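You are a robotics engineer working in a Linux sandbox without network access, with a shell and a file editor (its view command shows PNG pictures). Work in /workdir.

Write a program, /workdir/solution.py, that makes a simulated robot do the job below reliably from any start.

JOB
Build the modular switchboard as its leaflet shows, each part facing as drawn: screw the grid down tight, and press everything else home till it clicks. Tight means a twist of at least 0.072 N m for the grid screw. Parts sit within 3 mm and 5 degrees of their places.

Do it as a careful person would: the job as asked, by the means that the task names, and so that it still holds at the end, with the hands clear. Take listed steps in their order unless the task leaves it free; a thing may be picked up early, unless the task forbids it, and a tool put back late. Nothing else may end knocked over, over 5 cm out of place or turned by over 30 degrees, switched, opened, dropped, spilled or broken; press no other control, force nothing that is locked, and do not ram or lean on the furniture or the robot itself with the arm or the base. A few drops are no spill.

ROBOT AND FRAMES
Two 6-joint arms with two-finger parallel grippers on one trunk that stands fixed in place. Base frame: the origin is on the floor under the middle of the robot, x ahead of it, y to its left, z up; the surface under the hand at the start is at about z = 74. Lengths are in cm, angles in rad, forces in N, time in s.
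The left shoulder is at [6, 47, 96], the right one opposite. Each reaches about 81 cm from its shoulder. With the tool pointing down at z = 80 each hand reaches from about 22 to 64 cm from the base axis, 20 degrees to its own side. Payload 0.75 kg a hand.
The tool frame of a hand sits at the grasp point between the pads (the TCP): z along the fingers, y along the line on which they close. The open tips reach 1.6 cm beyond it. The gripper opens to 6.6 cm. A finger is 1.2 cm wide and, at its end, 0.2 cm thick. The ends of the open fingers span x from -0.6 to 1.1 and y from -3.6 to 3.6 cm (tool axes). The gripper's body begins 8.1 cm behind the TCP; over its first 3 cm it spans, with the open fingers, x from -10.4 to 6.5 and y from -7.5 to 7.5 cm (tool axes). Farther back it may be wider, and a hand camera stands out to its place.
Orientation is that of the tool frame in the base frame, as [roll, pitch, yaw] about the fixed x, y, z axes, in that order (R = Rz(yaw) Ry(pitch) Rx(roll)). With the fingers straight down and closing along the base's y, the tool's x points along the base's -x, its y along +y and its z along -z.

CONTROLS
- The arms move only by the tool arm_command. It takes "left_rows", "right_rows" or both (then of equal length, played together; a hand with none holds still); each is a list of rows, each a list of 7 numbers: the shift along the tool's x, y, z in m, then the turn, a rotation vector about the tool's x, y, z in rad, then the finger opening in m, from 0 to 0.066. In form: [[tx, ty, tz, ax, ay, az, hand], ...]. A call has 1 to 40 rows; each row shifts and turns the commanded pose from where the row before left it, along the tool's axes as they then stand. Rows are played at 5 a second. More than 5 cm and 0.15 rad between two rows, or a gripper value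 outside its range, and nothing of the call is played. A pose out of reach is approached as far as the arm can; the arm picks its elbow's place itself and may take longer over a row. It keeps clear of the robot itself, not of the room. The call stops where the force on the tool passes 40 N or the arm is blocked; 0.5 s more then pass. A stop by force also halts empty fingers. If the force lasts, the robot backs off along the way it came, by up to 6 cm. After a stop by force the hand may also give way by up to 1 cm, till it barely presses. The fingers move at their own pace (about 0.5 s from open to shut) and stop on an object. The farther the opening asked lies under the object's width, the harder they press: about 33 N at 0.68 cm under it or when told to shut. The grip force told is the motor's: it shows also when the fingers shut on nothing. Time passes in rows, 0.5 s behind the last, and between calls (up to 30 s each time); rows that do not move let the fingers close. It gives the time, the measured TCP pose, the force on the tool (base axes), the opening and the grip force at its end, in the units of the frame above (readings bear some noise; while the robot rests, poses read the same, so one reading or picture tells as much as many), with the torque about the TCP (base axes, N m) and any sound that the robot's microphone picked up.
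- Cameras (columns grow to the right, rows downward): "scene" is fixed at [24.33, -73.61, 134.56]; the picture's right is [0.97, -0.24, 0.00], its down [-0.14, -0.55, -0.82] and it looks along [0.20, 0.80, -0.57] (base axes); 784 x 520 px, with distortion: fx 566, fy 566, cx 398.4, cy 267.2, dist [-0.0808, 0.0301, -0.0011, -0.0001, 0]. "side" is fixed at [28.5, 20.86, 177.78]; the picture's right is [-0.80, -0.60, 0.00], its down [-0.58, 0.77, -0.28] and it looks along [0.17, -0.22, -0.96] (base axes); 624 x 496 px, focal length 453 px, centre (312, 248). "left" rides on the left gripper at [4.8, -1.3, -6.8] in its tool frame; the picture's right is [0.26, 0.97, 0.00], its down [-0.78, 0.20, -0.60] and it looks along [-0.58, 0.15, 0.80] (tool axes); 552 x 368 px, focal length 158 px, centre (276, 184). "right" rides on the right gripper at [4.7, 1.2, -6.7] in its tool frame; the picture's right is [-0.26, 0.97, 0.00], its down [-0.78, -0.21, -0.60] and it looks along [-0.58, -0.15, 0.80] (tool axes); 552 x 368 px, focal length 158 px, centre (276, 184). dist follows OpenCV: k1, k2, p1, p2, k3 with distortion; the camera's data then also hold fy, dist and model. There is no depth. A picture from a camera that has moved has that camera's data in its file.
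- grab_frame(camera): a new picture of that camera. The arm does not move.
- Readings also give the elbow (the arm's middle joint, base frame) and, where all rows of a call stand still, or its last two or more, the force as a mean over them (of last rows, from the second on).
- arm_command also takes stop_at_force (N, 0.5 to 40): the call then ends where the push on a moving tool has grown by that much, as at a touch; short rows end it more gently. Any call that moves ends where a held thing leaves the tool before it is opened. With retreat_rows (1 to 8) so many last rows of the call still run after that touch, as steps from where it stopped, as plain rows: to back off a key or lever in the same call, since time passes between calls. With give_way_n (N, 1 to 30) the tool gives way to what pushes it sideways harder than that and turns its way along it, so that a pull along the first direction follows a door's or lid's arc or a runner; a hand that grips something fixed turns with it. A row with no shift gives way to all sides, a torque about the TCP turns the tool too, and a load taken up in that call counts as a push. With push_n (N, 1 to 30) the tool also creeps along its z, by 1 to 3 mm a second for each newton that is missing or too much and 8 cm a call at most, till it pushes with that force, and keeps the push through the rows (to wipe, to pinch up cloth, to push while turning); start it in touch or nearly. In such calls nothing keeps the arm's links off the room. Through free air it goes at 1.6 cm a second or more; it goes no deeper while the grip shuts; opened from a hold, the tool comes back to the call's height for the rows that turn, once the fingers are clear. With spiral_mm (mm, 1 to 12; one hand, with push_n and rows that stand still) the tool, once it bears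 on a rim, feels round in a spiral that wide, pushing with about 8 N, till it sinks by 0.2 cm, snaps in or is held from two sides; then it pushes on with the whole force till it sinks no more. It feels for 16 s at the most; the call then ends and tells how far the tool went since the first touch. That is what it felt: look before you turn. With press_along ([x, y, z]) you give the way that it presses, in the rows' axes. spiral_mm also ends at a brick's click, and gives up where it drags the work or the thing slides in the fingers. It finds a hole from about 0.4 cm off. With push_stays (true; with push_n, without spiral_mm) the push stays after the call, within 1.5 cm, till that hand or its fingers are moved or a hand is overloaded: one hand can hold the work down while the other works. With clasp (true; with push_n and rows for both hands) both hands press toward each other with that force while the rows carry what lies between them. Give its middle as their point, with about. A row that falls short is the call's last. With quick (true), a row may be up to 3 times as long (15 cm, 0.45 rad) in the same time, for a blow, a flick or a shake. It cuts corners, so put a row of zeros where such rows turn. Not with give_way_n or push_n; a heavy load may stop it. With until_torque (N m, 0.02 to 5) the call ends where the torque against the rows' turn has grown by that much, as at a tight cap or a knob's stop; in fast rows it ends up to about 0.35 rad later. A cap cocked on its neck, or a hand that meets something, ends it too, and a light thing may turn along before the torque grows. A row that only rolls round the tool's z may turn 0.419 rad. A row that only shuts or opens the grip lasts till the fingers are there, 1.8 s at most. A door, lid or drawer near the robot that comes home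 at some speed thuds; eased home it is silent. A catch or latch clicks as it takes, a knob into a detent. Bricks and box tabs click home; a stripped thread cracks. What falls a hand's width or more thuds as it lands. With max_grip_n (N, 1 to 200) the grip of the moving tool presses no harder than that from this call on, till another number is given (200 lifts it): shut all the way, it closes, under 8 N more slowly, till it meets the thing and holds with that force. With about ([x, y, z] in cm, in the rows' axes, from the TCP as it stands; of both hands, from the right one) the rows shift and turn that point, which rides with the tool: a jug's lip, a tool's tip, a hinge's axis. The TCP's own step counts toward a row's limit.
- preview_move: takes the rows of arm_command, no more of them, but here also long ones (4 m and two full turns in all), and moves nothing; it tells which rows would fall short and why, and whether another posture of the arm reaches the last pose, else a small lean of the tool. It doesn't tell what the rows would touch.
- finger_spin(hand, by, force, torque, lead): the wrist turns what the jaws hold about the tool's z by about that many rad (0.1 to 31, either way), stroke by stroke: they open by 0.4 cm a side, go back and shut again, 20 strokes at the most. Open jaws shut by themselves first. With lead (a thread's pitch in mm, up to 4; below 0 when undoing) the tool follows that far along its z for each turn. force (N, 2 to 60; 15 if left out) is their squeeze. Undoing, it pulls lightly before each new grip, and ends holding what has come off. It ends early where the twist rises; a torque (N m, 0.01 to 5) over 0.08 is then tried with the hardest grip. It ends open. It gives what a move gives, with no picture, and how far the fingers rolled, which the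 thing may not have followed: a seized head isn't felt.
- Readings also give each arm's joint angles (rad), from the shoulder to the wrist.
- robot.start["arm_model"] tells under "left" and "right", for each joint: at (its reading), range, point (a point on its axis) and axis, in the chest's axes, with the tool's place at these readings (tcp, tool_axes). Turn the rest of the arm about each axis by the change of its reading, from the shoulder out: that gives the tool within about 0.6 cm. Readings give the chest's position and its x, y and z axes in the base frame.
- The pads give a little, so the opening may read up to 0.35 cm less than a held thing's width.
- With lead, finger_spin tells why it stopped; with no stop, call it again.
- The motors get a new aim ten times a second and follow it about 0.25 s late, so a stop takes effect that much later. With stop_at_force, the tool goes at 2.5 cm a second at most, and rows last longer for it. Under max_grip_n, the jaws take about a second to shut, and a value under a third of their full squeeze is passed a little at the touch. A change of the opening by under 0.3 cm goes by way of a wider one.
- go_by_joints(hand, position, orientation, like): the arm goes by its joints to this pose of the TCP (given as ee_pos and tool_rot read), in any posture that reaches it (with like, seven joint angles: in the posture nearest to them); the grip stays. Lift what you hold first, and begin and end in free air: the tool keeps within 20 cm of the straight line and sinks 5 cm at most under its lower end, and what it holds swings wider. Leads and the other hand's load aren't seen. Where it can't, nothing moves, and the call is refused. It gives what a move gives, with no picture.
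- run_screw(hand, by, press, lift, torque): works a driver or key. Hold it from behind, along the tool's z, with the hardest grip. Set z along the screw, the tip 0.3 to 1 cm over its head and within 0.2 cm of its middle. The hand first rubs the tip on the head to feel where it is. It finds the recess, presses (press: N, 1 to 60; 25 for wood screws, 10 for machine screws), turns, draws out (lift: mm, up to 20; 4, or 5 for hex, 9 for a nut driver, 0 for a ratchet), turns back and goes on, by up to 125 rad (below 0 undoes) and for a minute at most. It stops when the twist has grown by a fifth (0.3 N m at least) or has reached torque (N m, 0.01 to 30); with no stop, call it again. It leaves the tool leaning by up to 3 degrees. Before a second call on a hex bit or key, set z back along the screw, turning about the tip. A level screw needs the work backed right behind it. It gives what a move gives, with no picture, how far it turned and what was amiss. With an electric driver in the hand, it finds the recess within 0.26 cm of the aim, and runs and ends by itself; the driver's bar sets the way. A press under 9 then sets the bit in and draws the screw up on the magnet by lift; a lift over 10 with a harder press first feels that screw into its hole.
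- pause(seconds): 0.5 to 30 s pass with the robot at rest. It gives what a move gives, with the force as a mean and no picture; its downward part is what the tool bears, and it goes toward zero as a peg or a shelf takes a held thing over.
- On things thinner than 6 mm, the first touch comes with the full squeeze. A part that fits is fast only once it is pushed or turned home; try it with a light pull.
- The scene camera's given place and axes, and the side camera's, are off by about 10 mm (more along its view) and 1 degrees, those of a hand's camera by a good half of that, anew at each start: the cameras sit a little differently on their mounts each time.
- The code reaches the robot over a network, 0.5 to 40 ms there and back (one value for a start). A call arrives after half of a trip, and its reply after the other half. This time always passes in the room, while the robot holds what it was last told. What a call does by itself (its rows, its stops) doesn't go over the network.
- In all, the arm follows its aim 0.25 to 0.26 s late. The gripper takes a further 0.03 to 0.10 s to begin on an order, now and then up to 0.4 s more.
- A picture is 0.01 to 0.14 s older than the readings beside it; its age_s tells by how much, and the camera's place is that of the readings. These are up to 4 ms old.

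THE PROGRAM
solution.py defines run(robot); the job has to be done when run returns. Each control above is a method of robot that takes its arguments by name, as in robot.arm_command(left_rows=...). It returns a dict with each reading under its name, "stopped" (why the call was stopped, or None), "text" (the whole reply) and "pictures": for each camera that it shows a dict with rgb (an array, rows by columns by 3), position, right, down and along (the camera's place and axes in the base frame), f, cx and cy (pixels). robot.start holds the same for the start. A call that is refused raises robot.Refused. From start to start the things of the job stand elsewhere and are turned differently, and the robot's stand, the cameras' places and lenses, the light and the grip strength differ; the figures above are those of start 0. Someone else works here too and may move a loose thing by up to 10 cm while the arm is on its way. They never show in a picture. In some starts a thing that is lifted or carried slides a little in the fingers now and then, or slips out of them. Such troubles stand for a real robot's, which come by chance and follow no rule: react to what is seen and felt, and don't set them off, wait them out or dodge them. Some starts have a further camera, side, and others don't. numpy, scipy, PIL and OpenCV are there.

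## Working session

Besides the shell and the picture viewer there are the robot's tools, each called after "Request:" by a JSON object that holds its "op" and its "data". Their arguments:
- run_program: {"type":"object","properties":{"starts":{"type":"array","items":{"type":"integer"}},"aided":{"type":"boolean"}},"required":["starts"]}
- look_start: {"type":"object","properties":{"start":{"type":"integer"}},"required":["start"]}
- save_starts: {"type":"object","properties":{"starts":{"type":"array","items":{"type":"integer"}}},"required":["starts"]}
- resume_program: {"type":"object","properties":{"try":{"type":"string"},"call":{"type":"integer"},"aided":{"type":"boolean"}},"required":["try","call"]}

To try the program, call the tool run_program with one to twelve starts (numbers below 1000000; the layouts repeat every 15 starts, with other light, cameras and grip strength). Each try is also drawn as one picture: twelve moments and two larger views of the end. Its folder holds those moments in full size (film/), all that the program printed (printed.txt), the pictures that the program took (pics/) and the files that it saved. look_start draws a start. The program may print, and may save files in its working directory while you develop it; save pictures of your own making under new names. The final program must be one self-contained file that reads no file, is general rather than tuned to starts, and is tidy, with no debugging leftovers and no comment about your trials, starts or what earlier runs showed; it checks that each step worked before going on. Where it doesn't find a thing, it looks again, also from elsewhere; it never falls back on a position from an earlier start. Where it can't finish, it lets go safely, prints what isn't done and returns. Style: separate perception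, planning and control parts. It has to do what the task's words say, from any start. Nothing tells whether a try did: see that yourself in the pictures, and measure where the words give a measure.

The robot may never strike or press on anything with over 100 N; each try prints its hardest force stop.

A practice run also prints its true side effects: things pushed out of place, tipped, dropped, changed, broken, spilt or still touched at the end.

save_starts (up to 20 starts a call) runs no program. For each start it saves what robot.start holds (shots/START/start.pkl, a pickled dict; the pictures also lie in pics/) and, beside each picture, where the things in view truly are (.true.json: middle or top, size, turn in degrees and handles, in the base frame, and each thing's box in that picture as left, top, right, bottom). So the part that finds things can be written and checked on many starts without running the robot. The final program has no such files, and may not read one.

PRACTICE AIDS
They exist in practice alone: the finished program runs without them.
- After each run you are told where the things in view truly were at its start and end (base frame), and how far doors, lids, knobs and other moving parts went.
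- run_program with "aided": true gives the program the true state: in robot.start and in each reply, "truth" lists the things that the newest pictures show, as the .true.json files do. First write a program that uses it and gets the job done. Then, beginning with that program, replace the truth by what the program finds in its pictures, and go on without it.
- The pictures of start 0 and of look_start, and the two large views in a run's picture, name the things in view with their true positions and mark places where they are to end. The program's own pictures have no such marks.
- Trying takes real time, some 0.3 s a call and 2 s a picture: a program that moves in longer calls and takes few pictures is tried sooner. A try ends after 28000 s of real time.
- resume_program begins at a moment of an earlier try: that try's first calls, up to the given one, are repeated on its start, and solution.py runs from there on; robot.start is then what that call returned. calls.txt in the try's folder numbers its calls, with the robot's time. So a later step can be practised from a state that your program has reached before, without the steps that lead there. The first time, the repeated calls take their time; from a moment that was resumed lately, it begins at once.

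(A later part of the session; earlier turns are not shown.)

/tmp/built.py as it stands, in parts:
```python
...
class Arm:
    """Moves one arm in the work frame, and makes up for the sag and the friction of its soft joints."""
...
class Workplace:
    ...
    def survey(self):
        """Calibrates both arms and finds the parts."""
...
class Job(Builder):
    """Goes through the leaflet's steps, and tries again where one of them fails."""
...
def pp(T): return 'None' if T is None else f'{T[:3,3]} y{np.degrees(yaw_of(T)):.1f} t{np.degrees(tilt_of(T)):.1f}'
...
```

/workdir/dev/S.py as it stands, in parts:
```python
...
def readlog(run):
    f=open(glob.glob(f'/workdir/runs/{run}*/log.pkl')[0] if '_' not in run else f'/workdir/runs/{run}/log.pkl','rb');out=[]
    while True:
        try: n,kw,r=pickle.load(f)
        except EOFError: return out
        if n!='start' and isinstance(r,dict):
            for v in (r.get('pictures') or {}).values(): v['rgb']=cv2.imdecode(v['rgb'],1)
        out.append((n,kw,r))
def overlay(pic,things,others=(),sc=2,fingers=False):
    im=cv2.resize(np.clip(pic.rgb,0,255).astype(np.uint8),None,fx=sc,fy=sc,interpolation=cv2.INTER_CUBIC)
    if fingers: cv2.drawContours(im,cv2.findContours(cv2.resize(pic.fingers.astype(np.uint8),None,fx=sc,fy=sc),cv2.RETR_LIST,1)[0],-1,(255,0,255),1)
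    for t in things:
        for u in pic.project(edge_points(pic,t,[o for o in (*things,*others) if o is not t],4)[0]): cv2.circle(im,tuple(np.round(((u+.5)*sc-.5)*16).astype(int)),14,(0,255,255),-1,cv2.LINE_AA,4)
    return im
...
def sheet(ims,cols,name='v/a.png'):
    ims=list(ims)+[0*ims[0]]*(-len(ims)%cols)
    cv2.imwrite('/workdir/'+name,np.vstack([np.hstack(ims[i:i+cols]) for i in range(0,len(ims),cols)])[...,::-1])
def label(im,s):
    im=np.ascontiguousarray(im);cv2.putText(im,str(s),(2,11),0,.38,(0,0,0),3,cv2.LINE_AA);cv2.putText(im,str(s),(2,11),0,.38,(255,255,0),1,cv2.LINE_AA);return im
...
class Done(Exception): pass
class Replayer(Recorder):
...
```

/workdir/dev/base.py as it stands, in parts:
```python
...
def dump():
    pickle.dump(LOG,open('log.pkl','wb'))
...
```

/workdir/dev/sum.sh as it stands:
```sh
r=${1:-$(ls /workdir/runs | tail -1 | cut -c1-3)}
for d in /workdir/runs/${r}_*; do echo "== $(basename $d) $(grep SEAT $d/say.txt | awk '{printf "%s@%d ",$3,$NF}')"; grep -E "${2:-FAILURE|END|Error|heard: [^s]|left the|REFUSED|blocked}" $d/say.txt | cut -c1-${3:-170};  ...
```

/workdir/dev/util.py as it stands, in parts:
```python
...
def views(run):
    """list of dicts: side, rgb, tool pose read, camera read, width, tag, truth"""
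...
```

Request:
{"op": "run_program", "data": {"starts": [0,1,3,6,7,9,11,12,2,8,10,14], "aided": true}}

```text
start 0: the program ran to its end; ended at 1502 s after 327 calls; force stops 0; side effects: none; picture: runs/051_start0/film.png
truly, at the start (base frame, cm): grey module grid middle [46.2, 29.0, 77.6], turned -90.0 degrees; blue neutral bar middle [63.4, -24.4, 75.9], turned 100.0 degrees; green earth bar middle [64.2, -16.2, 75.9], turned 2.0 degrees; grid screw middle [36.2, -9.9, 74.9], turned 55.0 degrees; grid screw middle [51.0, -24.6, 76.1], turned -160.0 degrees; amber indicator module middle [44.2, -21.4, 76.9], turned 79.0 degrees; white rocker switch middle [48.7, -15.3, 76.9], turned -62.0 degrees; white rocker switch middle [42.2, -14.8, 76.9], turned -164.0 degrees; white rocker switch middle [38.3, -32.8, 76.9], turned 166.0 degrees; fan regulator middle [58.2, -33.0, 77.4], turned -90.0 degrees; red power switch middle [44.9, -34.1, 76.9], turned 104.0 degrees; socket module middle [56.7, -26.5, 76.9], turned -178.0 degrees; cream blank module middle [50.9, -34.8, 76.9], turned 155.0 degrees; white rocker switch middle [54.9, -19.7, 76.9], turned -4.0 degrees; grey bell push middle [38.5, -21.8, 76.9], turned 4.0 degrees; white cover plate middle [61.8, 29.0, 77.7], turned -90.0 degrees
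truly, at the end (base frame, cm): grey module grid middle [46.2, 29.0, 77.6], turned -90.0 degrees; blue neutral bar middle [63.4, -24.4, 75.9], turned 100.0 degrees; green earth bar middle [64.2, -16.2, 75.9], turned 2.0 degrees; grid screw middle [36.2, -9.9, 74.9], turned 55.0 degrees; amber indicator module middle [44.2, -21.4, 76.9], turned 79.0 degrees; white rocker switch middle [48.7, -15.3, 76.9], turned -62.0 degrees; white rocker switch middle [42.2, -14.8, 76.9], turned -164.0 degrees; white rocker switch middle [38.3, -32.8, 76.9], turned 166.0 degrees; fan regulator middle [58.2, -33.0, 77.4], turned -90.0 degrees; red power switch middle [44.9, -34.1, 76.9], turned 104.0 degrees; socket module middle [56.7, -26.5, 76.9], turned -177.0 degrees; cream blank module middle [51.7, -31.1, 76.9], turned 154.0 degrees; white rocker switch middle [54.9, -19.7, 76.9], turned -4.0 degrees; grey bell push middle [38.5, -21.8, 76.9], turned 4.0 degrees; white cover plate middle [61.8, 29.0, 77.7], turned -90.0 degrees; black regulator knob middle [56.1, -12.3, 75.9], turned -59.0 degrees

start 1: the program ran to its end; ended at 603 s after 419 calls; force stops 0; side effects: none; picture: runs/051_start1/film.png
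truly, at the start (base frame, cm): grey module grid middle [36.2, 29.0, 77.6], turned -90.0 degrees; blue neutral bar middle [52.2, -18.5, 75.9], turned -90.0 degrees; green earth bar middle [57.2, -18.5, 75.9], turned -90.0 degrees; grid screw middle [46.6, -26.8, 76.1], turned 159.0 degrees; grid screw middle [54.9, -10.8, 76.1], turned 31.0 degrees; amber indicator module middle [36.4, -33.0, 76.9], turned 134.0 degrees; white rocker switch middle [30.6, -13.4, 76.9], turned -138.0 degrees; white rocker switch middle [40.0, -27.4, 76.9], turned -90.0 degrees; white rocker switch middle [26.7, -6.2, 75.7], turned -2.0 degrees; fan regulator middle [51.6, -26.8, 77.4], turned -89.0 degrees; red power switch middle [32.5, -27.4, 76.9], turned -90.0 degrees; socket module middle [42.3, -20.7, 76.9], turned -10.0 degrees; cream blank module middle [29.3, -36.9, 76.9], turned 103.0 degrees; white rocker switch middle [43.4, -14.3, 76.9], turned -132.0 degrees; grey bell push middle [33.8, -22.0, 76.9], turned 25.0 degrees; white cover plate middle [51.8, 29.0, 77.7], turned -90.0 degrees
truly, at the end (base frame, cm): grey module grid middle [40.2, 2.0, 79.5], turned -91.0 degrees; blue neutral bar middle [43.2, 1.9, 76.5], turned -91.0 degrees; green earth bar middle [37.2, 2.0, 76.5], turned -91.0 degrees; grid screw middle [40.1, -7.1, 79.3], turned 107.0 degrees; grid screw middle [59.0, -15.5, 75.5], turned 40.0 degrees; amber indicator module middle [36.4, -33.0, 76.9], turned 134.0 degrees; white rocker switch middle [30.6, -13.4, 76.9], turned -138.0 degrees; white rocker switch middle [40.0, -27.4, 76.9], turned -90.0 degrees; white rocker switch middle [26.7, -6.2, 75.7], turned -2.0 degrees; fan regulator middle [51.6, -26.8, 77.4], turned -89.0 degrees;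 red power switch middle [32.5, -27.4, 76.9], turned -90.0 degrees; socket module middle [42.3, -20.7, 76.9], turned -10.0 degrees; cream blank module middle [29.3, -36.9, 76.9], turned 103.0 degrees; white rocker switch middle [43.4, -14.3, 76.9], turned -132.0 degrees; grey bell push middle [33.8, -22.0, 76.9], turned 25.0 degrees; white cover plate middle [51.8, 29.0, 77.7], turned -90.0 degrees

start 3: the program ran to its end; ended at 306 s after 207 calls; force stops 0; side effects: none; picture: runs/051_start3/film.png
truly, at the start (base frame, cm): grey module grid middle [41.2, 29.0, 77.6], turned -90.0 degrees; blue neutral bar middle [33.5, 0.5, 75.9], turned -97.0 degrees; green earth bar middle [62.2, -18.5, 75.9], turned -90.0 degrees; grid screw middle [44.7, -27.7, 76.1], turned 43.0 degrees; grid screw middle [61.9, -38.3, 76.1], turned -48.0 degrees; amber indicator module middle [34.9, -19.5, 76.9], turned -159.0 degrees; white rocker switch middle [57.5, -11.7, 76.9], turned -68.0 degrees; white rocker switch middle [57.2, -18.7, 76.9], turned -156.0 degrees; white rocker switch middle [37.5, -33.6, 76.9], turned -90.0 degrees; fan regulator middle [54.1, -32.8, 77.4], turned -177.0 degrees; red power switch middle [39.8, -15.9, 76.9], turned -7.0 degrees; socket module middle [53.2, -25.5, 76.9], turned -90.0 degrees; cream blank module middle [46.1, -37.3, 76.9], turned 116.0 degrees; white rocker switch middle [47.9, -14.8, 76.9], turned -163.0 degrees; grey bell push middle [35.4, -26.6, 76.9], turned -112.0 degrees; white cover plate middle [56.8, 29.0, 77.7], turned -90.0 degrees
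truly, at the end (base frame, cm): grey module grid middle [41.2, 29.0, 77.6], turned -90.0 degrees; blue neutral bar middle [51.0, 0.9, 76.7], turned 92.0 degrees; green earth bar middle [62.2, -18.5, 75.9], turned -90.0 degrees; grid screw middle [44.7, -27.7, 76.1], turned 43.0 degrees; amber indicator module middle [34.9, -19.5, 76.9], turned -159.0 degrees; white rocker switch middle [57.5, -11.7, 76.9], turned -68.0 degrees; white rocker switch middle [57.2, -18.7, 76.9], turned -156.0 degrees; white rocker switch middle [37.5, -33.6, 76.9], turned -90.0 degrees; fan regulator middle [54.1, -32.8, 77.4], turned -177.0 degrees; red power switch middle [39.8, -15.9, 76.9], turned -7.0 degrees; socket module middle [53.2, -25.5, 76.9], turned -90.0 degrees; cream blank module middle [46.1, -37.3, 76.9], turned 116.0 degrees; white rocker switch middle [47.9, -14.8, 76.9], turned -163.0 degrees; grey bell push middle [35.4, -26.6, 76.9], turned -112.0 degrees; white cover plate middle [56.8, 29.0, 77.7], turned -90.0 degrees; black regulator knob middle [60.7, -34.5, 75.9], turned 90.0 degrees

start 6: the program ran to its end; ended at 727 s after 505 calls; force stops 0; side effects: grid driver is still touched; picture: runs/051_start6/film.png
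truly, at the start (base frame, cm): grey module grid middle [36.2, 24.0, 77.6], turned -90.0 degrees; blue neutral bar middle [53.6, -17.1, 75.9], turned -177.0 degrees; green earth bar middle [57.2, -23.5, 75.9], turned -90.0 degrees; amber indicator module middle [31.3, -40.6, 76.9], turned -34.0 degrees; white rocker switch middle [33.7, -18.2, 76.9], turned 67.0 degrees; white rocker switch middle [40.0, -32.4, 76.9], turned -90.0 degrees; white rocker switch middle [29.9, -27.0, 76.9], turned 84.0 degrees; fan regulator middle [48.8, -39.3, 77.4], turned 155.0 degrees; red power switch middle [32.5, -32.4, 76.9], turned -90.0 degrees; socket module middle [49.0, -31.3, 76.9], turned 24.0 degrees; cream blank module middle [37.1, -26.5, 76.9], turned -30.0 degrees; white rocker switch middle [52.2, -22.0, 76.9], turned 146.0 degrees; grey bell push middle [46.1, -22.3, 76.9], turned -11.0 degrees; white cover plate middle [51.8, 24.0, 77.7], turned -90.0 degrees; black regulator knob middle [55.7, -39.5, 75.9], turned 90.0 degrees; wooden wall box middle [40.2, -3.0, 77.7], turned -90.0 degrees
truly, at the end (base frame, cm): grey module grid middle [40.1, -2.8, 79.5], turned -90.0 degrees; blue neutral bar middle [43.1, -2.9, 76.5], turned -91.0 degrees; green earth bar middle [37.1, -2.9, 76.5], turned -90.0 degrees; grid screw middle [40.1, -11.9, 79.3], turned 126.0 degrees; amber indicator module middle [31.3, -40.6, 76.9], turned -34.0 degrees; white rocker switch middle [33.7, -18.2, 76.9], turned 67.0 degrees; white rocker switch middle [40.0, -32.4, 76.9], turned -90.0 degrees; white rocker switch middle [29.9, -27.0, 76.9], turned 84.0 degrees; fan regulator middle [48.8, -39.3, 77.4], turned 155.0 degrees; red power switch middle [32.5, -32.4, 76.9],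 turned -90.0 degrees; socket module middle [49.0, -31.3, 76.9], turned 24.0 degrees; white rocker switch middle [52.3, -22.0, 76.9], turned 142.0 degrees; grey bell push middle [46.1, -22.3, 76.9], turned -11.0 degrees; white cover plate middle [51.8, 24.0, 77.7], turned -90.0 degrees; black regulator knob middle [55.7, -39.5, 75.9], turned 90.0 degrees; cross screwdriver middle [39.7, -12.0, 93.2], turned 163.0 degrees
hts, expected, spread(*np.multiply([0.4, 0.4, 0.4, 0.03, 0.03, 1e-3], reach)), reach)
  File "solution.py", line 1068, in locate_driver
    seen = trace_blade(picture, background, pose, reach)
  File "solution.py", line 1051, in trace_blade
    scores = ridge[rows, lines[..., rows]].mean(-1)
             ~~~~~^^^^^^^^^^^^^^^^^^^^^^^^
IndexError: index 280 is out of bounds for axis 1 with size 280

start 7: the program ran to its end; ended at 1143 s after 690 calls; force stops 0; side effects: grid driver is still touched; picture: runs/051_start7/film.png
truly, at the start (base frame, cm): grey module grid middle [36.2, 44.0, 77.6], turned -90.0 degrees; blue neutral bar middle [52.2, -3.5, 75.9], turned -90.0 degrees; green earth bar middle [57.2, -3.5, 75.9], turned -90.0 degrees; grid screw middle [53.5, -14.5, 76.1], turned 102.0 degrees; amber indicator module middle [40.0, -6.2, 76.9], turned -90.0 degrees; white rocker switch middle [29.1, 9.1, 76.9], turned -1.0 degrees; white rocker switch middle [28.5, -0.3, 76.9], turned -65.0 degrees; white rocker switch middle [29.0, -20.9, 76.9], turned -31.0 degrees; fan regulator middle [56.6, -21.2, 77.4], turned -115.0 degrees; red power switch middle [29.4, -13.9, 76.9], turned -75.0 degrees; socket module middle [48.2, -10.5, 76.9], turned -90.0 degrees; cream blank module middle [47.5, -3.3, 76.9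], turned -140.0 degrees; white rocker switch middle [36.0, -18.0, 76.9], turned -172.0 degrees; grey bell push middle [50.2, -19.1, 76.9], turned -16.0 degrees; white cover plate middle [51.8, 44.0, 77.7], turned -90.0 degrees; black regulator knob middle [42.5, -19.4, 75.9], turned -97.0 degrees
truly, at the end (base frame, cm): grey module grid middle [40.0, 17.0, 79.5], turned -90.0 degrees; blue neutral bar middle [43.1, 17.1, 76.5], turned -90.0 degrees; green earth bar middle [37.1, 17.1, 76.5], turned -91.0 degrees; grid screw middle [40.2, 26.1, 79.3], turned -154.0 degrees; grid screw middle [40.1, 8.1, 79.3], turned -89.0 degrees; amber indicator module middle [40.0, -6.2, 76.9], turned -90.0 degrees; white rocker switch middle [29.1, 9.1, 76.9], turned -1.0 degrees; white rocker switch middle [28.5, -0.3, 76.9], turned -65.0 degrees; white rocker switch middle [29.0, -20.9, 76.9], turned -31.0 degrees; fan regulator middle [56.6, -21.2, 77.4], turned -115.0 degrees; red power switch middle [29.4, -13.9, 76.9], turned -75.0 degrees; socket module middle [48.2, -10.5, 76.9], turned -90.0 degrees; cream blank module middle [47.5, -3.3, 76.9], turned -140.0 degrees; white rocker switch middle [36.0, -18.0, 76.9], turned -172.0 degrees; grey bell push middle [50.2, -19.1, 76.9], turned -16.0 degrees; white cover plate middle [51.8, 44.0, 77.7], turned -90.0 degrees

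start 9: the program ran to its end; ended at 628 s after 447 calls; force stops 0; side effects: none; picture: runs/051_start9/film.png
truly, at the start (base frame, cm): grey module grid middle [36.2, 34.0, 77.6], turned -90.0 degrees; blue neutral bar middle [52.2, -13.5, 75.9], turned -90.0 degrees; green earth bar middle [57.2, -13.5, 75.9], turned -90.0 degrees; grid screw middle [44.4, -13.5, 76.1], turned 26.0 degrees; grid screw middle [57.1, -28.6, 76.1], turned 48.0 degrees; amber indicator module middle [41.0, -18.3, 76.9], turned -97.0 degrees; white rocker switch middle [29.9, -9.7, 76.9], turned 5.0 degrees; white rocker switch middle [47.9, -8.8, 76.9], turned 24.0 degrees; white rocker switch middle [39.0, -32.3, 76.9], turned 89.0 degrees; fan regulator middle [40.6, -24.9, 77.4], turned 131.0 degrees; red power switch middle [33.5, -23.5, 76.9], turned -141.0 degrees; socket module middle [48.2, -20.5, 76.9], turned -90.0 degrees; cream blank module middle [28.9, -31.3, 76.9], turned 97.0 degrees; white rocker switch middle [36.7, -9.1, 76.9], turned 13.0 degrees; grey bell push middle [50.2, -29.9, 76.9], turned 37.0 degrees; white cover plate middle [51.8, 34.0, 77.7], turned -90.0 degrees
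truly, at the end (base frame, cm): grey module grid middle [40.4, 7.0, 79.5], turned -90.0 degrees; blue neutral bar middle [43.3, 6.9, 76.5], turned 90.0 degrees; green earth bar middle [37.3, 6.9, 76.5], turned -90.0 degrees; grid screw middle [28.9, 0.7, 75.5], turned 69.0 degrees; amber indicator module middle [41.0, -18.3, 76.9], turned -97.0 degrees; white rocker switch middle [29.9, -9.7, 76.9], turned 5.0 degrees; white rocker switch middle [47.9, -8.8, 76.9], turned 24.0 degrees; white rocker switch middle [39.0, -32.3, 76.9], turned 89.0 degrees; fan regulator middle [40.6, -24.9, 77.4], turned 131.0 degrees; red power switch middle [33.5, -23.5, 76.9], turned -141.0 degrees; socket module middle [48.2, -20.5, 76.9], turned -90.0 degrees; cream blank module middle [28.9, -31.3, 76.9], turned 97.0 degrees; white rocker switch middle [36.7, -9.1, 76.9], turned 13.0 degrees; grey bell push middle [50.2, -29.9, 76.9], turned 37.0 degrees; white cover plate middle [51.8, 34.0, 77.7], turned -90.0 degrees; black regulator knob middle [53.8, -6.7, 75.9], turned -154.0 degrees

start 11: the program ran to its end; ended at 1078 s after 693 calls; force stops 0; side effects: grid driver is still touched; picture: runs/051_start11/film.png
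truly, at the start (base frame, cm): grey module grid middle [41.2, 44.0, 77.6], turned -90.0 degrees; blue neutral bar middle [57.2, -3.5, 75.9], turned -90.0 degrees; green earth bar middle [62.2, -3.5, 75.9], turned -90.0 degrees; amber indicator module middle [51.1, -4.9, 76.9], turned 86.0 degrees; white rocker switch middle [37.5, 0.0, 76.9], turned -90.0 degrees; white rocker switch middle [40.9, -17.4, 76.9], turned -97.0 degrees; white rocker switch middle [60.9, -20.9, 76.9], turned 100.0 degrees; fan regulator middle [53.2, -18.0, 77.4], turned -90.0 degrees; red power switch middle [33.4, 8.7, 76.9], turned 144.0 degrees; socket module middle [53.2, -10.5, 76.9], turned -90.0 degrees; cream blank module middle [57.3, 3.3, 76.9], turned 59.0 degrees; white rocker switch middle [44.6, -5.3, 76.9], turned 119.0 degrees; grey bell push middle [35.1, -19.5, 76.9], turned 165.0 degrees; white cover plate middle [56.8, 44.0, 77.7], turned -90.0 degrees; black regulator knob middle [50.5, 0.0, 75.9], turned -152.0 degrees; staircase test panel middle [46.7, -65.5, 77.7], turned -90.0 degrees
truly, at the end (base frame, cm): grey module grid middle [45.1, 17.2, 79.5], turned -90.0 degrees; blue neutral bar middle [48.1, 17.1, 76.5], turned 90.0 degrees; green earth bar middle [42.1, 17.1, 76.5], turned -90.0 degrees; grid screw middle [45.1, 26.1, 79.3], turned 176.0 degrees; grid screw middle [45.2, 8.1, 79.3], turned 4.0 degrees; amber indicator module middle [51.1, -4.9, 76.9], turned 86.0 degrees; white rocker switch middle [36.3, -3.5, 76.9], turned -89.0 degrees; white rocker switch middle [40.9, -17.4, 76.9], turned -97.0 degrees; white rocker switch middle [60.9, -20.9, 76.9], turned 100.0 degrees; fan regulator middle [53.2, -18.0, 77.4], turned -90.0 degrees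; red power switch middle [33.4, 8.7, 76.9], turned 144.0 degrees; socket module middle [38.9, -10.4, 76.9], turned -90.0 degrees; cream blank module middle [57.3, 3.3, 76.9], turned 59.0 degrees; white rocker switch middle [44.6, -5.3, 76.9], turned 119.0 degrees; grey bell push middle [34.5, -9.0, 76.9], turned 0.0 degrees; white cover plate middle [56.8, 44.0, 77.7], turned -90.0 degrees
hts, expected, spread(*np.multiply([0.4, 0.4, 0.4, 0.03, 0.03, 1e-3], reach)), reach)
  File "solution.py", line 1068, in locate_driver
    seen = trace_blade(picture, background, pose, reach)
  File "solution.py", line 1051, in trace_blade
    scores = ridge[rows, lines[..., rows]].mean(-1)
             ~~~~~^^^^^^^^^^^^^^^^^^^^^^^^
IndexError: index 280 is out of bounds for axis 1 with size 280

start 12: the program ran to its end; ended at 677 s after 473 calls; force stops 0; side effects: none; picture: runs/051_start12/film.png
truly, at the start (base frame, cm): grey module grid middle [36.2, 39.0, 77.6], turned -90.0 degrees; blue neutral bar middle [52.2, -8.5, 75.9], turned -90.0 degrees; green earth bar middle [57.2, -8.5, 75.9], turned -90.0 degrees; grid screw middle [38.6, -28.3, 76.1], turned 46.0 degrees; amber indicator module middle [39.2, -22.6, 76.9], turned 93.0 degrees; white rocker switch middle [26.4, 5.7, 75.7], turned -9.0 degrees; white rocker switch middle [40.0, -17.4, 76.9], turned -90.0 degrees; white rocker switch middle [30.9, -22.8, 76.9], turned -63.0 degrees; fan regulator middle [48.5, -19.7, 77.4], turned -122.0 degrees; red power switch middle [32.5, -17.4, 76.9], turned -90.0 degrees; socket module middle [32.0, -10.4, 76.9], turned 53.0 degrees; cream blank module middle [28.6, -3.5, 76.9], turned 44.0 degrees; white rocker switch middle [40.2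, -9.4, 76.9], turned -89.0 degrees; grey bell push middle [43.7, -5.0, 76.9], turned 71.0 degrees; white cover plate middle [51.8, 39.0, 77.7], turned -90.0 degrees; black regulator knob middle [55.7, -24.5, 75.9], turned 90.0 degrees
truly, at the end (base frame, cm): grey module grid middle [40.1, 12.1, 79.5], turned -90.0 degrees; blue neutral bar middle [43.1, 12.1, 76.5], turned -90.0 degrees; green earth bar middle [37.1, 12.1, 76.5], turned -90.0 degrees; grid screw middle [40.4, 20.5, 80.1], turned -160.0 degrees; amber indicator module middle [39.2, -22.6, 76.9], turned 93.0 degrees; white rocker switch middle [26.4, 5.7, 75.7], turned -9.0 degrees; white rocker switch middle [40.0, -17.4, 76.9], turned -90.0 degrees; white rocker switch middle [30.9, -22.8, 76.9], turned -63.0 degrees; fan regulator middle [48.5, -19.7, 77.4], turned -122.0 degrees; red power switch middle [32.5, -17.4, 76.9], turned -90.0 degrees; socket module middle [32.0, -10.4, 76.9], turned 53.0 degrees; cream blank module middle [28.6, -3.5, 76.9], turned 44.0 degrees; white rocker switch middle [40.2, -9.4, 76.9], turned -89.0 degrees; grey bell push middle [43.7, -5.0, 76.9], turned 71.0 degrees; white cover plate middle [51.8, 39.0, 77.7], turned -90.0 degrees; black regulator knob middle [55.7, -24.5, 75.9], turned 90.0 degrees

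start 2: the program ran to its end; ended at 1146 s after 833 calls; force stops 0; side effects: none; picture: runs/051_start2/film.png
truly, at the start (base frame, cm): grey module grid middle [36.2, 34.0, 77.6], turned -90.0 degrees; blue neutral bar middle [49.0, -8.7, 75.9], turned -26.0 degrees; green earth bar middle [57.2, -13.5, 75.9], turned -90.0 degrees; grid screw middle [55.9, -4.9, 76.1], turned -17.0 degrees; grid screw middle [51.7, -27.5, 76.1], turned 11.0 degrees; amber indicator module middle [29.7, -4.2, 76.9], turned 1.0 degrees; white rocker switch middle [46.8, -15.8, 76.9], turned 17.0 degrees; white rocker switch middle [38.6, -23.8, 76.9], turned -100.0 degrees; white rocker switch middle [30.1, -30.6, 76.9], turned -177.0 degrees; fan regulator middle [39.5, -15.4, 77.4], turned 30.0 degrees; red power switch middle [32.5, -22.4, 76.9], turned -90.0 degrees; socket module middle [31.2, -16.7, 76.9], turned -55.0 degrees; cream blank module middle [35.8, -31.4, 76.9], turned -138.0 degrees; white rocker switch middle [38.8, -8.3, 76.9], turned 104.0 degrees; grey bell push middle [28.5, 17.0, 76.9], turned 129.0 degrees; white cover plate middle [51.8, 34.0, 77.7], turned -90.0 degrees
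truly, at the end (base frame, cm): grey module grid middle [40.3, 6.9, 79.5], turned -90.0 degrees; blue neutral bar middle [43.3, 7.0, 76.5], turned 90.0 degrees; green earth bar middle [37.3, 7.0, 76.5], turned -90.0 degrees; grid screw middle [55.9, -4.9, 76.1], turned -17.0 degrees; grid screw middle [51.7, -27.5, 76.1], turned 11.0 degrees; amber indicator module middle [43.7, 12.5, 79.4], turned -90.0 degrees; white rocker switch middle [37.0, 3.5, 79.4], turned -90.0 degrees; white rocker switch middle [43.7, 8.0, 79.4], turned -89.0 degrees; white rocker switch middle [43.7, 5.8, 79.4], turned -90.0 degrees; fan regulator middle [43.7, 2.4, 79.9], turned -90.0 degrees; red power switch middle [37.0, 12.5, 79.4], turned -90.0 degrees; socket module middle [37.0, 9.1, 79.4], turned -90.0 degrees; cream blank module middle [37.0, 5.8, 79.4], turned -90.0 degrees; white rocker switch middle [43.7, 10.3, 79.4], turned -90.0 degrees; grey bell push middle [37.0, 1.3, 79.4], turned -90.0 degrees; white cover plate middle [40.3, 7.0, 80.6], turned 90.0 degrees
The switchboard is built.

start 8: the program ran to its end; ended at 973 s after 648 calls; force stops 1, the hardest at 50 N; side effects: module indicator is still touched; picture: runs/051_start8/film.png
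truly, at the start (base frame, cm): grey module grid middle [46.2, 29.0, 77.6], turned -90.0 degrees; blue neutral bar middle [59.2, -14.2, 75.9], turned -170.0 degrees; green earth bar middle [61.2, -18.6, 75.9], turned -173.0 degrees; grid screw middle [65.4, -12.8, 76.1], turned 28.0 degrees; grid screw middle [68.4, -27.6, 76.1], turned 89.0 degrees; amber indicator module middle [50.0, -21.2, 76.9], turned -90.0 degrees; white rocker switch middle [41.5, -13.9, 76.9], turned -10.0 degrees; white rocker switch middle [50.0, -27.4, 76.9], turned -90.0 degrees; white rocker switch middle [40.5, -35.1, 76.9], turned 0.0 degrees; fan regulator middle [56.5, -33.8, 77.4], turned -70.0 degrees; red power switch middle [39.0, -27.1, 76.9], turned 143.0 degrees; socket module middle [59.7, -25.3, 76.9], turned -131.0 degrees; cream blank module middle [47.0, -33.6, 76.9], turned -158.0 degrees; white rocker switch middle [47.5, -13.8, 76.9], turned 128.0 degrees; grey bell push middle [36.7, -9.2, 75.7], turned 7.0 degrees; white cover plate middle [61.8, 29.0, 77.7], turned -90.0 degrees
truly, at the end (base frame, cm): grey module grid middle [50.4, 1.9, 79.5], turned -90.0 degrees; blue neutral bar middle [53.3, 1.9, 76.5], turned -90.0 degrees; green earth bar middle [47.3, 1.9, 76.5], turned -90.0 degrees; grid screw middle [65.4, -12.8, 76.1], turned 28.0 degrees; grid screw middle [68.4, -27.6, 76.1], turned 89.0 degrees; amber indicator module middle [42.6, 17.5, 76.8], turned -90.0 degrees; white rocker switch middle [41.5, -13.9, 76.9], turned -10.0 degrees; white rocker switch middle [52.1, -27.0, 76.9], turned -89.0 degrees; white rocker switch middle [40.5, -35.1, 76.9], turned 0.0 degrees; fan regulator middle [56.5, -33.8, 77.4], turned -70.0 degrees; red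 power switch middle [10.1, -16.3, 5.7], turned 95.0 degrees; socket module middle [59.7, -25.3, 76.9], turned -131.0 degrees; cream blank module middle [47.0, -33.6, 76.9], turned -158.0 degrees; white rocker switch middle [47.5, -13.8, 76.9], turned 128.0 degrees; grey bell push middle [39.9, -28.4, 76.9], turned 0.0 degrees; white cover plate middle [61.8, 29.0, 77.7], turned -90.0 degrees

start 10: the program ran to its end; ended at 982 s after 800 calls; force stops 0; side effects: none; picture: runs/051_start10/film.png
truly, at the start (base frame, cm): grey module grid middle [36.2, 24.0, 77.6], turned -90.0 degrees; blue neutral bar middle [52.2, -23.5, 75.9], turned -90.0 degrees; green earth bar middle [57.2, -23.5, 75.9], turned -90.0 degrees; amber indicator module middle [37.9, -25.2, 76.9], turned 108.0 degrees; white rocker switch middle [32.8, -25.9, 76.9], turned 4.0 degrees; white rocker switch middle [40.0, -32.4, 76.9], turned -90.0 degrees; white rocker switch middle [42.5, -19.3, 76.9], turned 107.0 degrees; fan regulator middle [50.3, -39.0, 77.4], turned -120.0 degrees; red power switch middle [29.6, -19.6, 76.9], turned -55.0 degrees; socket module middle [46.9, -25.9, 76.9], turned 57.0 degrees; cream blank module middle [40.1, -36.3, 76.9], turned -90.0 degrees; white rocker switch middle [49.3, -33.4, 76.9], turned 92.0 degrees; grey bell push middle [28.3, -12.6, 76.9], turned -91.0 degrees; white cover plate middle [51.8, 24.0, 77.7], turned -90.0 degrees; black regulator knob middle [53.6, -17.0, 75.9], turned 178.0 degrees; wooden wall box middle [40.2, -3.0, 77.7], turned -90.0 degrees
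truly, at the end (base frame, cm): grey module grid middle [40.3, -2.8, 79.5], turned -90.0 degrees; blue neutral bar middle [43.3, -2.9, 76.5], turned 90.0 degrees; green earth bar middle [37.3, -2.9, 76.5], turned -89.0 degrees; grid screw middle [29.6, -24.7, 76.1], turned -138.0 degrees; amber indicator module middle [43.7, 2.8, 79.4], turned 90.0 degrees; white rocker switch middle [37.0, -6.2, 79.4], turned -90.0 degrees; white rocker switch middle [43.7, -3.9, 79.4], turned -90.0 degrees; white rocker switch middle [43.7, 0.6, 79.4], turned -90.0 degrees; fan regulator middle [43.7, -7.3, 79.8], turned -90.0 degrees; red power switch middle [37.0, 2.8, 79.4], turned -91.0 degrees; socket module middle [37.0, -0.6, 79.4], turned -90.0 degrees; cream blank module middle [37.0, -3.9, 79.4], turned -90.0 degrees; white rocker switch middle [43.7, -1.7, 79.4], turned -90.0 degrees; grey bell push middle [37.0, -8.5, 79.4], turned -90.0 degrees; white cover plate middle [40.3, -2.9, 80.6], turned 90.0 degrees; black regulator knob middle [43.7, -7.3, 81.8], turned -150.0 degrees
The switchboard is built.

start 14: the program ran to its end; ended at 1048 s after 809 calls; force stops 0; side effects: none; picture: runs/051_start14/film.png
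truly, at the start (base frame, cm): grey module grid middle [41.2, 29.0, 77.6], turned -90.0 degrees; blue neutral bar middle [59.3, -12.6, 75.9], turned -178.0 degrees; green earth bar middle [62.2, -18.5, 75.9], turned -90.0 degrees; grid screw middle [56.5, -5.6, 76.1], turned 154.0 degrees; grid screw middle [39.4, -29.3, 76.1], turned -119.0 degrees; amber indicator module middle [43.8, -17.6, 76.9], turned 70.0 degrees; white rocker switch middle [51.6, -11.9, 76.9], turned 85.0 degrees; white rocker switch middle [52.9, -24.4, 76.9], turned 119.0 degrees; white rocker switch middle [47.5, -34.1, 76.9], turned 29.0 degrees; fan regulator middle [46.2, -23.6, 77.4], turned -103.0 degrees; red power switch middle [31.8, -30.6, 75.7], turned -6.0 degrees; socket module middle [62.0, -36.0, 76.9], turned -131.0 degrees; cream blank module middle [35.3, -14.2, 76.9], turned 66.0 degrees; white rocker switch middle [55.7, -1.1, 76.9], turned -2.0 degrees; grey bell push middle [37.5, -21.2, 76.9], turned -90.0 degrees; white cover plate middle [56.8, 29.0, 77.7], turned -90.0 degrees
truly, at the end (base frame, cm): grey module grid middle [45.3, 2.0, 79.5], turned -90.0 degrees; blue neutral bar middle [48.3, 2.1, 76.5], turned -90.0 degrees; green earth bar middle [42.3, 2.1, 76.5], turned -90.0 degrees; grid screw middle [56.5, -5.6, 76.1], turned 154.0 degrees; grid screw middle [39.4, -29.3, 76.1], turned -119.0 degrees; amber indicator module middle [48.7, 7.6, 79.4], turned -90.0 degrees; white rocker switch middle [48.7, 0.9, 79.4], turned -90.0 degrees; white rocker switch middle [48.7, 5.4, 79.4], turned -90.0 degrees; white rocker switch middle [48.7, 3.1, 79.4], turned -90.0 degrees; fan regulator middle [48.7, -2.5, 79.9], turned -90.0 degrees; red power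 switch middle [42.0, 7.6, 79.4], turned -89.0 degrees; socket module middle [42.0, 4.2, 79.4], turned -90.0 degrees; cream blank module middle [42.0, 0.8, 79.4], turned 90.0 degrees; white rocker switch middle [55.7, -1.1, 76.9], turned -2.0 degrees; grey bell push middle [37.5, -21.2, 76.9], turned -90.0 degrees; white cover plate middle [56.8, 29.0, 77.7], turned -90.0 degrees
```

```bash
cd /workdir && sh dev/sum.sh 051 'FAILURE|END|Error|heard: [^s]|left the|REFUSED|blocked|lost' 130
```

```text
== 051_start0 0@0 1@252 
[183] lost white rocker switch [-0.35 -16.38 0. ] y25.8 t0.1
[183] lost grey bell push [-12.49 -23.79 -0. ] y91.1 t0.0
[302] lost socket [-7.85 25.31 5.24] y-89.6 t97.7
[327] END clock 1501.8 real 2475.15 cpu 1444.81 MB 242
== 051_start1 0@0 1@239 2@272 3@305 4@343 5@511 
[347] ! w 0.0 stopped in row 14 (right hand): the held thing left the tool
[355] lost grid screw [14.76 -12.78 -0.02] y0.0 t0.0
[355] FAILURE the grid screw is not where it was
[366] lost grid screw [1.14 -9.84 4.6 ] y0.0 t0.0
[366] FAILURE the grid screw is not where it was
[383] FAILURE the fingers missed the grid screw
[391] lost grid screw [-0.92 -8.02 4.6 ] y0.0 t0.1
[391] FAILURE something keeps the hand from the grid screw
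[408] FAILURE the fingers missed the grid screw
[419] LAST FAILURE the fingers missed the grid screw
[419] END clock 602.7 real 757.4 cpu 59.54 MB 243
== 051_start10 0@0 1@180 2@241 3@284 9@328 10@407 11@470 12@510 13@543 14@582 15@625 16@659 17@720 18@758 19@787 20@858 
[747] FAILURE no hand can press on the fan regulator
[755] ! w 1.39 heard: pop
[767] FAILURE no hand can press on the fan regulator
[800] END clock 982.5 real 1299.47 cpu 85.0 MB 222
== 051_start11 0@0 1@243 2@315 3@501 4@536 5@779 6@992 
[361] lost white rocker switch [-7.71 -17.04 -0. ] y0.0 t0.0
[361] FAILURE the grid screw or a part beside it lies otherwise than it seemed
[392] FAILURE the screw does not find its thread
[508] ! w 0.0 stopped in row 14 (left hand): the held thing left the tool
[645] ! w 0.0 stopped in row 14 (left hand): the held thing left the tool
[693] Traceback (most recent call last): File "solution.py", line 2530, in run try: globals().get('experiment',_run)(R) ~~~~~~~~~~
[693] END clock 1078.1 real 1445.18 cpu 115.67 MB 247
== 051_start12 0@0 1@187 2@286 3@336 4@376 5@539 
[431] FAILURE the fingers missed the screw's head
[439] FAILURE the fingers missed the screw's head
[447] FAILURE the fingers missed the screw's head
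[456] FAILURE the fingers missed the screw's head
[465] FAILURE the fingers missed the screw's head
[473] LAST FAILURE the fingers missed the screw's head
[473] END clock 677.1 real 866.23 cpu 67.57 MB 219
== 051_start14 0@0 1@209 2@256 3@336 9@379 10@495 11@546 12@605 13@718 14@753 15@812 16@876 17@1048 
[697] FAILURE the cream blank does not sit in its place
[740] FAILURE the cream blank does not sit in its place
[809] FAILURE no hand can take the white rocker switch where it lies
[809] FAILURE no hand can take the white rocker switch where it lies
[809] FAILURE no hand can take the white rocker switch where it lies
[809] LAST FAILURE no hand can take the white rocker switch where it lies
[809] END clock 1048.3 real 1438.3 cpu 117.59 MB 222
== 051_start2 0@0 1@181 2@278 3@318 9@355 10@417 11@466 12@537 13@621 14@658 15@719 16@765 17@840 18@913 19@948 20@1019 
[395] FAILURE the white rocker switch has shifted in the fingers
[780] FAILURE no hand can press on the fan regulator
[788] ! w 1.37 heard: pop
[800] FAILURE no hand can press on the fan regulator
[833] END clock 1145.8 real 1459.75 cpu 92.9 MB 222
== 051_start3 0@0 1@182 
[195] lost blue neutral bar [3. 0. 0.66] y0.0 t0.0
[195] FAILURE the blue neutral bar does not sit in its place
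[207] FAILURE no hand can take the blue neutral bar where it lies
[207] FAILURE no hand can take the blue neutral bar where it lies
[207] FAILURE no hand can take the blue neutral bar where it lies
[207] FAILURE no hand can take the blue neutral bar where it lies
[207] LAST FAILURE no hand can take the blue neutral bar where it lies
[207] END clock 306.4 real 409.66 cpu 68.25 MB 222
== 051_start6 0@0 1@239 2@276 3@318 4@354 5@491 6@637 
[505] Traceback (most recent call last): File "solution.py", line 2530, in run try: globals().get('experiment',_run)(R) ~~~~~~~~~~
[505] END clock 727.0 real 986.39 cpu 67.04 MB 242
== 051_start7 0@0 1@208 2@282 3@373 4@409 5@546 6@744 
[36] REFUSED go_by_joints it found no way there; nothing moved
[378] ! w 0.0 stopped in row 14 (left hand): the held thing left the tool
[525] FAILURE there is no free way for the arm
[558] FAILURE there is no free way for the arm
[591] FAILURE there is no free way for the arm
[624] FAILURE there is no free way for the arm
[657] FAILURE there is no free way for the arm
[690] LAST FAILURE there is no free way for the arm
[690] END clock 1142.5 real 1514.55 cpu 109.66 MB 249
== 051_start8 0@0 1@236 2@382 3@442 9@609 
[187] lost blue neutral bar [-6. -24.45 0.01] y-180.0 t0.2
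[187] FAILURE something keeps the hand from the blue neutral bar
[188] ! w 6.61 heard: thud
[190] lost red power switch [-11.2 -29.15 0.04] y-127.3 t0.2
[205] lost white rocker switch [-0.19 -29.44 0.02] y0.1 t0.2
[273] ! w 2.8 heard: pop
[365] FAILURE the module grid does not sit in its place
[539] FAILURE the amber indicator does not go into its seat
[629] FAILURE the amber indicator does not go into its seat
[647] lost amber indicator [-7.53 14.43 0.01] y0.3 t1.0
[647] FAILURE something keeps the hand from the amber indicator
[648] LAST FAILURE the arm was stopped on its way
[648] END clock 972.5 real 1610.36 cpu 138.79 MB 248
== 051_start9 0@0 1@233 2@311 3@365 4@397 5@556 
[171] ! w 0.0 stopped in row 9 (right hand): the held thing left the tool
[171] FAILURE the arm was stopped on its way
[391] ! w 0.0 stopped in row 5 (right hand): the held thing left the tool
[400] ! w 0.0 stopped in row 14 (right hand): the held thing left the tool
[438] FAILURE the fingers missed the grid screw
[441] lost grid screw [-11.3 -5.96 0. ] y-0.0 t0.1
[441] FAILURE the grid screw is not where it was
[447] FAILURE no hand can take the grid screw where it lies
[447] FAILURE no hand can take the grid screw where it lies
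[447] LAST FAILURE no hand can take the grid screw where it lies
[447] END clock 627.5 real 872.69 cpu 116.33 MB 331
```

```bash
cd /workdir && awk -F'[][]' '$2>=100' runs/051_start0/say.txt | grep -v " look " | cut -c1-200 | head -50; cat dev/show.py | head -30; grep -c . runs/051_start0/calls.txt; sed -n '175,200p' runs/051_start0/calls.txt | tr '\n' ';'
```

```text
[135] found module grid [-3.98 27.04 2.21] y-0.0 t0.3 0.98 53.68
[135] found cover plate [11.6 27.06 2.18] y-0.0 t0.3 0.82 0.0
[159] SEAT 1 fit the blue neutral bar call 158 t 252.4
[165] found grid screw [-3.9 16.21 3.2 ] y-90.5 t90.0 0.83 0.0
[165] found grid screw [-6.51 16.38 3.16] y-107.0 t90.6 0.78 0.0
[180] found white rocker switch [-0.35 -16.38 0. ] y25.8 t0.1 0.89 0.0
[180] found grey bell push [-12.49 -23.79 -0. ] y91.1 t0.0 0.79 0.0
[183] lost white rocker switch [-0.35 -16.38 0. ] y25.8 t0.1
[183] lost grey bell push [-12.49 -23.79 -0. ] y91.1 t0.0
[193] found green earth bar [16.74 -16.94 0. ] y88.5 t0.0 1.0 0.0
[193] found white rocker switch [10.17 -32.89 -0. ] y179.5 t0.1 0.86 -0.09
[206] found white rocker switch [-9.45 -33.6 -0. ] y-105.5 t0.0 0.79 1.96
[206] found red power switch [-3.03 -35.24 0.01] y-167.5 t0.1 0.74 0.0
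[221] found socket [-7.85 25.31 5.24] y-89.6 t97.7 0.72 0.0
[226] found white rocker switch [-8.54 -22.15 0. ] y89.3 t0.1 0.98 0.0
[236] found white rocker switch [ 7.18 -19.1 0.01] y-96.5 t0.0 0.84 11.68
[290] found grey bell push [-8.02 -16.8 0. ] y-74.1 t0.1 0.83 0.0
[290] found fan regulator [ 6.69 -28.65 0.01] y95.2 t0.2 0.73 0.0
[296] found amber indicator [-1.52 -17.32 -0.01] y28.1 t0.3 0.77 0.0
[299] found screwdriver [14.57 -9.64 0.6 ] y-1.8 t87.5 0.71 0.0
[302] lost socket [-7.85 25.31 5.24] y-89.6 t97.7
[327] time is up
[327] END clock 1501.8 real 2475.15 cpu 1444.81 MB 242
from dev.S import *
import dev.S as S;S._SAY[0]=''
ims=[];sc=1.0
for a in sys.argv[1:]:
    if ':' not in a: sc=float(a);continue
    run,c=a.split(':');done=set();cs=list(map(int,c.split(',')));got={}
    for i,t,J,p,x in snaps(run,None,cs):
        if i in done: continue
        done.add(i);L=J.arm.load
        if t=='confirm':
            m,s=examine([p],x.kind,x.pose,[J.box,*J.parts(x)]);im=overlay(p,[s or x],[J.box,*J.parts(x)],sc);txt=f'{m:.2f} col {colour_miss([p],s or x,[]):.2f}'
        elif t=='hold':
            f=locate_held(p,L.shape,J.arm.holds)[0];im=overlay(p,[Thing(L.shape,p.tool@f.pose)],[],sc);txt=f'{f.found}/{f.sought}'
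        else:
            try: q,_=J.sight_box(x)
            except Failure: q=p
            H=[Thing(L.shape,q.tool@L.pose)] if L else [];im=overlay(q,[J.box,*J.built]+H,[],sc);txt=f'{J.fit.found}/{J.fit.sought}' if J.fit else ''
        got[i]=label(im,f'{run} {i} {t} {txt}')
    LG=readlog(run)
    ims+=[got[i] if i in got else label(cv2.resize(list(LG[i][2]['pictures'].values())[0]['rgb'],None,fx=sc,fy=sc),i) for i in cs]
sheet(ims,min(len(ims),int(1660//ims[0].shape[1])))
327
175 393.5 s arm_command;176 394.2 s go_by_joints;177 394.2 s grab_frame;178 427.6 s arm_command;179 428.3 s go_by_joints;180 428.3 s grab_frame;181 460.4 s arm_command;182 461.1 s go_by_joints;183 461.1 s grab_frame;184 496.9 s arm_command;185 497.6 s go_by_joints;186 500.9 s arm_command;187 501.6 s go_by_joints;188 501.6 s grab_frame;189 535.0 s arm_command;190 535.7 s go_by_joints;191 539.2 s arm_command;192 539.9 s go_by_joints;193 540.0 s grab_frame;194 573.2 s arm_command;195 573.9 s go_by_joints;196 573.9 s grab_frame;197 608.4 s arm_command;198 609.1 s go_by_joints;199 611.9 s arm_command;200 612.6 s go_by_joints;
```

```bash
cd /workdir && head -48 runs/051_start0/say.txt | cut -c1-100; for i in 1 2 3 6 7 8 9 10 11 12 14; do grep -E " (box|mount) [0-9]+ [0-9]+( <[^>]*>)?$" runs/051_start$i/say.txt | cut -d' ' -f2-4 | tr '\n' ';'; awk '/SEAT 1 /{exit} / look /{n++; if ($5/($6+1)<0.65) b++} / found /{f++} END{print " looks",n,"bad",b+0,"found",f}' runs/051_start$i/say.txt; done
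```

```text
[0] SEAT 0 find the parts call 0 t 0.0
[11] mount 146 147 <-20 -24 14|-0.5 0.5 -0.2>
[13] box 247 271
[16] look left 3.73 275 293 <-0 -47 11|0.5 0.6 -0.2>
[19] look left 2.35 268 286 <-9 -9 3|0.3 -0.0 -0.2>
[22] look left 2.3 261 278 <11 -11 6|0.4 0.4 0.3>
[25] look left 2.64 210 220 <-9 -3 4|0.3 -0.2 -0.0>
[28] look left 2.19 241 257 <3 -16 11|0.6 -0.1 0.2>
[31] look left 2.16 247 271 <-3 -16 8|0.1 -0.1 0.0>
[34] look left 1.84 303 318 <2 -1 2|-0.0 0.1 0.0>
[37] look left 2.1 145 155 <-3 -5 8|-0.2 0.0 0.1>
[40] look left 2.0 231 247 <-4 1 2|0.1 -0.1 -0.0>
[43] look left 1.75 299 309 <0 -3 -0|0.1 0.1 0.1>
[46] look left 1.59 240 258 <2 -3 -0|0.1 0.1 -0.0>
[49] look left 1.63 186 196 <2 5 7|0.0 0.1 0.1>
[52] look left 1.58 69 90 <-2 1 2|0.1 0.2 0.1>
[55] look left 1.61 158 165 <-3 -5 9|0.0 0.0 -0.0>
[58] look left 1.65 82 92 <-1 1 8|0.1 -0.0 -0.1>
[61] look left 1.59 41 55 <-1 5 4|0.0 0.1 0.0>
[70] mount 119 120 <77 57 -144|0.2 0.1 -0.4>
[72] box 199 234
[75] look right 3.45 137 264 <-9 -43 -4|-0.5 0.2 -0.0>
[78] look right 6.43 109 220 <-15 -11 -6|0.7 -0.5 1.2>
[81] look right 6.67 111 216 <-5 1 1|-0.1 0.1 -0.1>
[84] look right 6.86 98 288 <-11 10 8|-0.3 -0.5 0.6>
[87] look right 7.06 129 277 <-4 9 7|0.4 -0.1 0.2>
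[90] look right 8.34 81 193 <25 -17 -24|0.9 0.7 0.2>
[93] look right 7.26 126 328 <1 0 -2|0.1 0.1 -0.3>
[96] look right 9.44 42 114 <3 -1 -16|0.2 0.2 0.0>
[99] look right 7.29 115 328 <12 -3 -10|0.4 0.4 -0.2>
[102] look right 7.27 120 330 <2 -3 -5|0.0 0.1 -0.1>
[105] look right 4.7 71 257 <-13 -10 9|-0.0 0.2 0.1>
[108] look right 6.14 101 206 <20 -23 -28|1.6 -0.6 0.8>
[111] look right 7.24 72 142 <-22 -27 -10|0.1 -0.8 0.5>
[114] look right 6.47 84 198 <-5 -7 -7|0.3 0.3 0.0>
[117] look right 6.5 70 176 <-30 -0 -11|-0.3 0.2 0.0>
[120] look right 8.39 48 110 <33 -4 -10|-0.2 -0.1 0.2>
[123] look right 8.27 60 130 <14 14 6|-0.4 -0.1 -0.0>
[126] look right 8.99 64 119 <4 -3 -0|0.1 -0.8 -0.1>
[129] look right 10.76 53 140 <40 16 -0|0.1 0.0 0.2>
[132] look right 10.31 44 106 <-1 -8 14|-0.1 -0.4 0.3>
[135] look right 10.5 23 62 <24 18 -20|0.0 0.1 0.0>
[135] found module grid [-3.98 27.04 2.21] y-0.0 t0.3 0.98 53.68
[135] found cover plate [11.6 27.06 2.18] y-0.0 t0.3 0.82 0.0
[138] look right 9.42 28 72 <4 -10 -11|0.3 -0.5 -0.1>
[141] look right 12.6 21 54 <-75 -43 -7|-0.4 -0.1 0.0>
[144] look right 8.18 105 211 <-11 -6 3|-0.3 0.3 -0.2>
[147] look right 6.7 77 217 <11 -13 -15|0.2 0.0 -0.1>
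mount 146 147;box 239 264;mount 145 145;box 234 262; looks 45 bad 2 found 17
mount 137 137;box 247 263;mount 159 159;box 244 265; looks 37 bad 2 found 18
mount 148 148;box 259 285;mount 159 159;box 223 245; looks 37 bad 0 found 18
mount 135 135;box 221 232;mount 154 154;box 218 238; looks 45 bad 1 found 17
mount 140 140;box 215 233;mount 128 128;box 228 248; looks 39 bad 0 found 19
mount 154 157;box 267 277;mount 136 136;box 206 237; looks 45 bad 5 found 17
mount 148 148;box 255 281;mount 155 155;box 236 253; looks 45 bad 0 found 17
mount 160 163;box 242 258;mount 158 158;box 208 221; looks 37 bad 1 found 18
mount 143 145;box 219 228;mount 144 144;box 240 248; looks 45 bad 0 found 17
mount 178 179;box 216 253;mount 137 137;box 260 268; looks 37 bad 0 found 18
mount 136 138;box 252 277;mount 147 147;box 236 251; looks 38 bad 0 found 18
```

```bash
cd /workdir && grep -E " (box|mount) [0-9]+ [0-9]+( <[^>]*>)?$" -A2 runs/044_start0/say.txt | tail -5; cat > /tmp/a.py <<'E'
from dev.S import *
import dev.S as S
LG=readlog('051_start0');R=Replayer(LG,0);J=Job(R)
S._SAY[0]=''
pics=[]
orig=Arm.picture
def pic(self):
    p=orig(self);p.call=R.i;pics.append(p)
    if R.i>=81: raise Done()
    return p
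Arm.picture=pic
try: J.survey()
except Done: pass
a=J.arms[1]
ims=[]
for p in pics:
    if p.call==72: p.camera=a.calibration.views[0][1]
    if p.call in (72,75,78): ims.append(label(overlay(p,[J.box,J.bench],sc=1.4,fingers=True),p.call));print(p.call,pp(p.camera))
sheet(ims,2)
pickle.dump([(p.call,p.camera) for p in pics],open('/tmp/c.pkl','wb'))
print(a.calibration.values,J.arms[0].calibration.values)
E
python3 - < /tmp/a.py
```

```text
--
[70] mount 120 120 <77 57 -144|0.2 0.1 -0.4>
[72] box 201 226
[75] look right 3.53 230 252 <-7 -32 12|0.1 0.3 0.0>
[78] look right 2.85 225 239 <1 -22 -12|0.2 0.3 -0.0>
72 [-14.64   3.61  34.48] y73.8 t145.8
75 [-8.69 -4.02 27.01] y96.6 t132.0
78 [-16.44  -2.85  19.44] y127.9 t110.5
[ 0.01 -0.01  0.    0.07  0.08  0.02  0.   -0.01  0.   -0.    0.    0.   44.96  0.97 74.93  0.76  0.57 -1.45  0.    0.   -0.01] [ 0.01  0.01 -0.01 -0.03 -0.02  0.01  0.   -0.    0.    0.   -0.    0.   50.69  1.9  75.19 -0.2  -0.21  0.13 -0.01  0.01 -0.  ]
```

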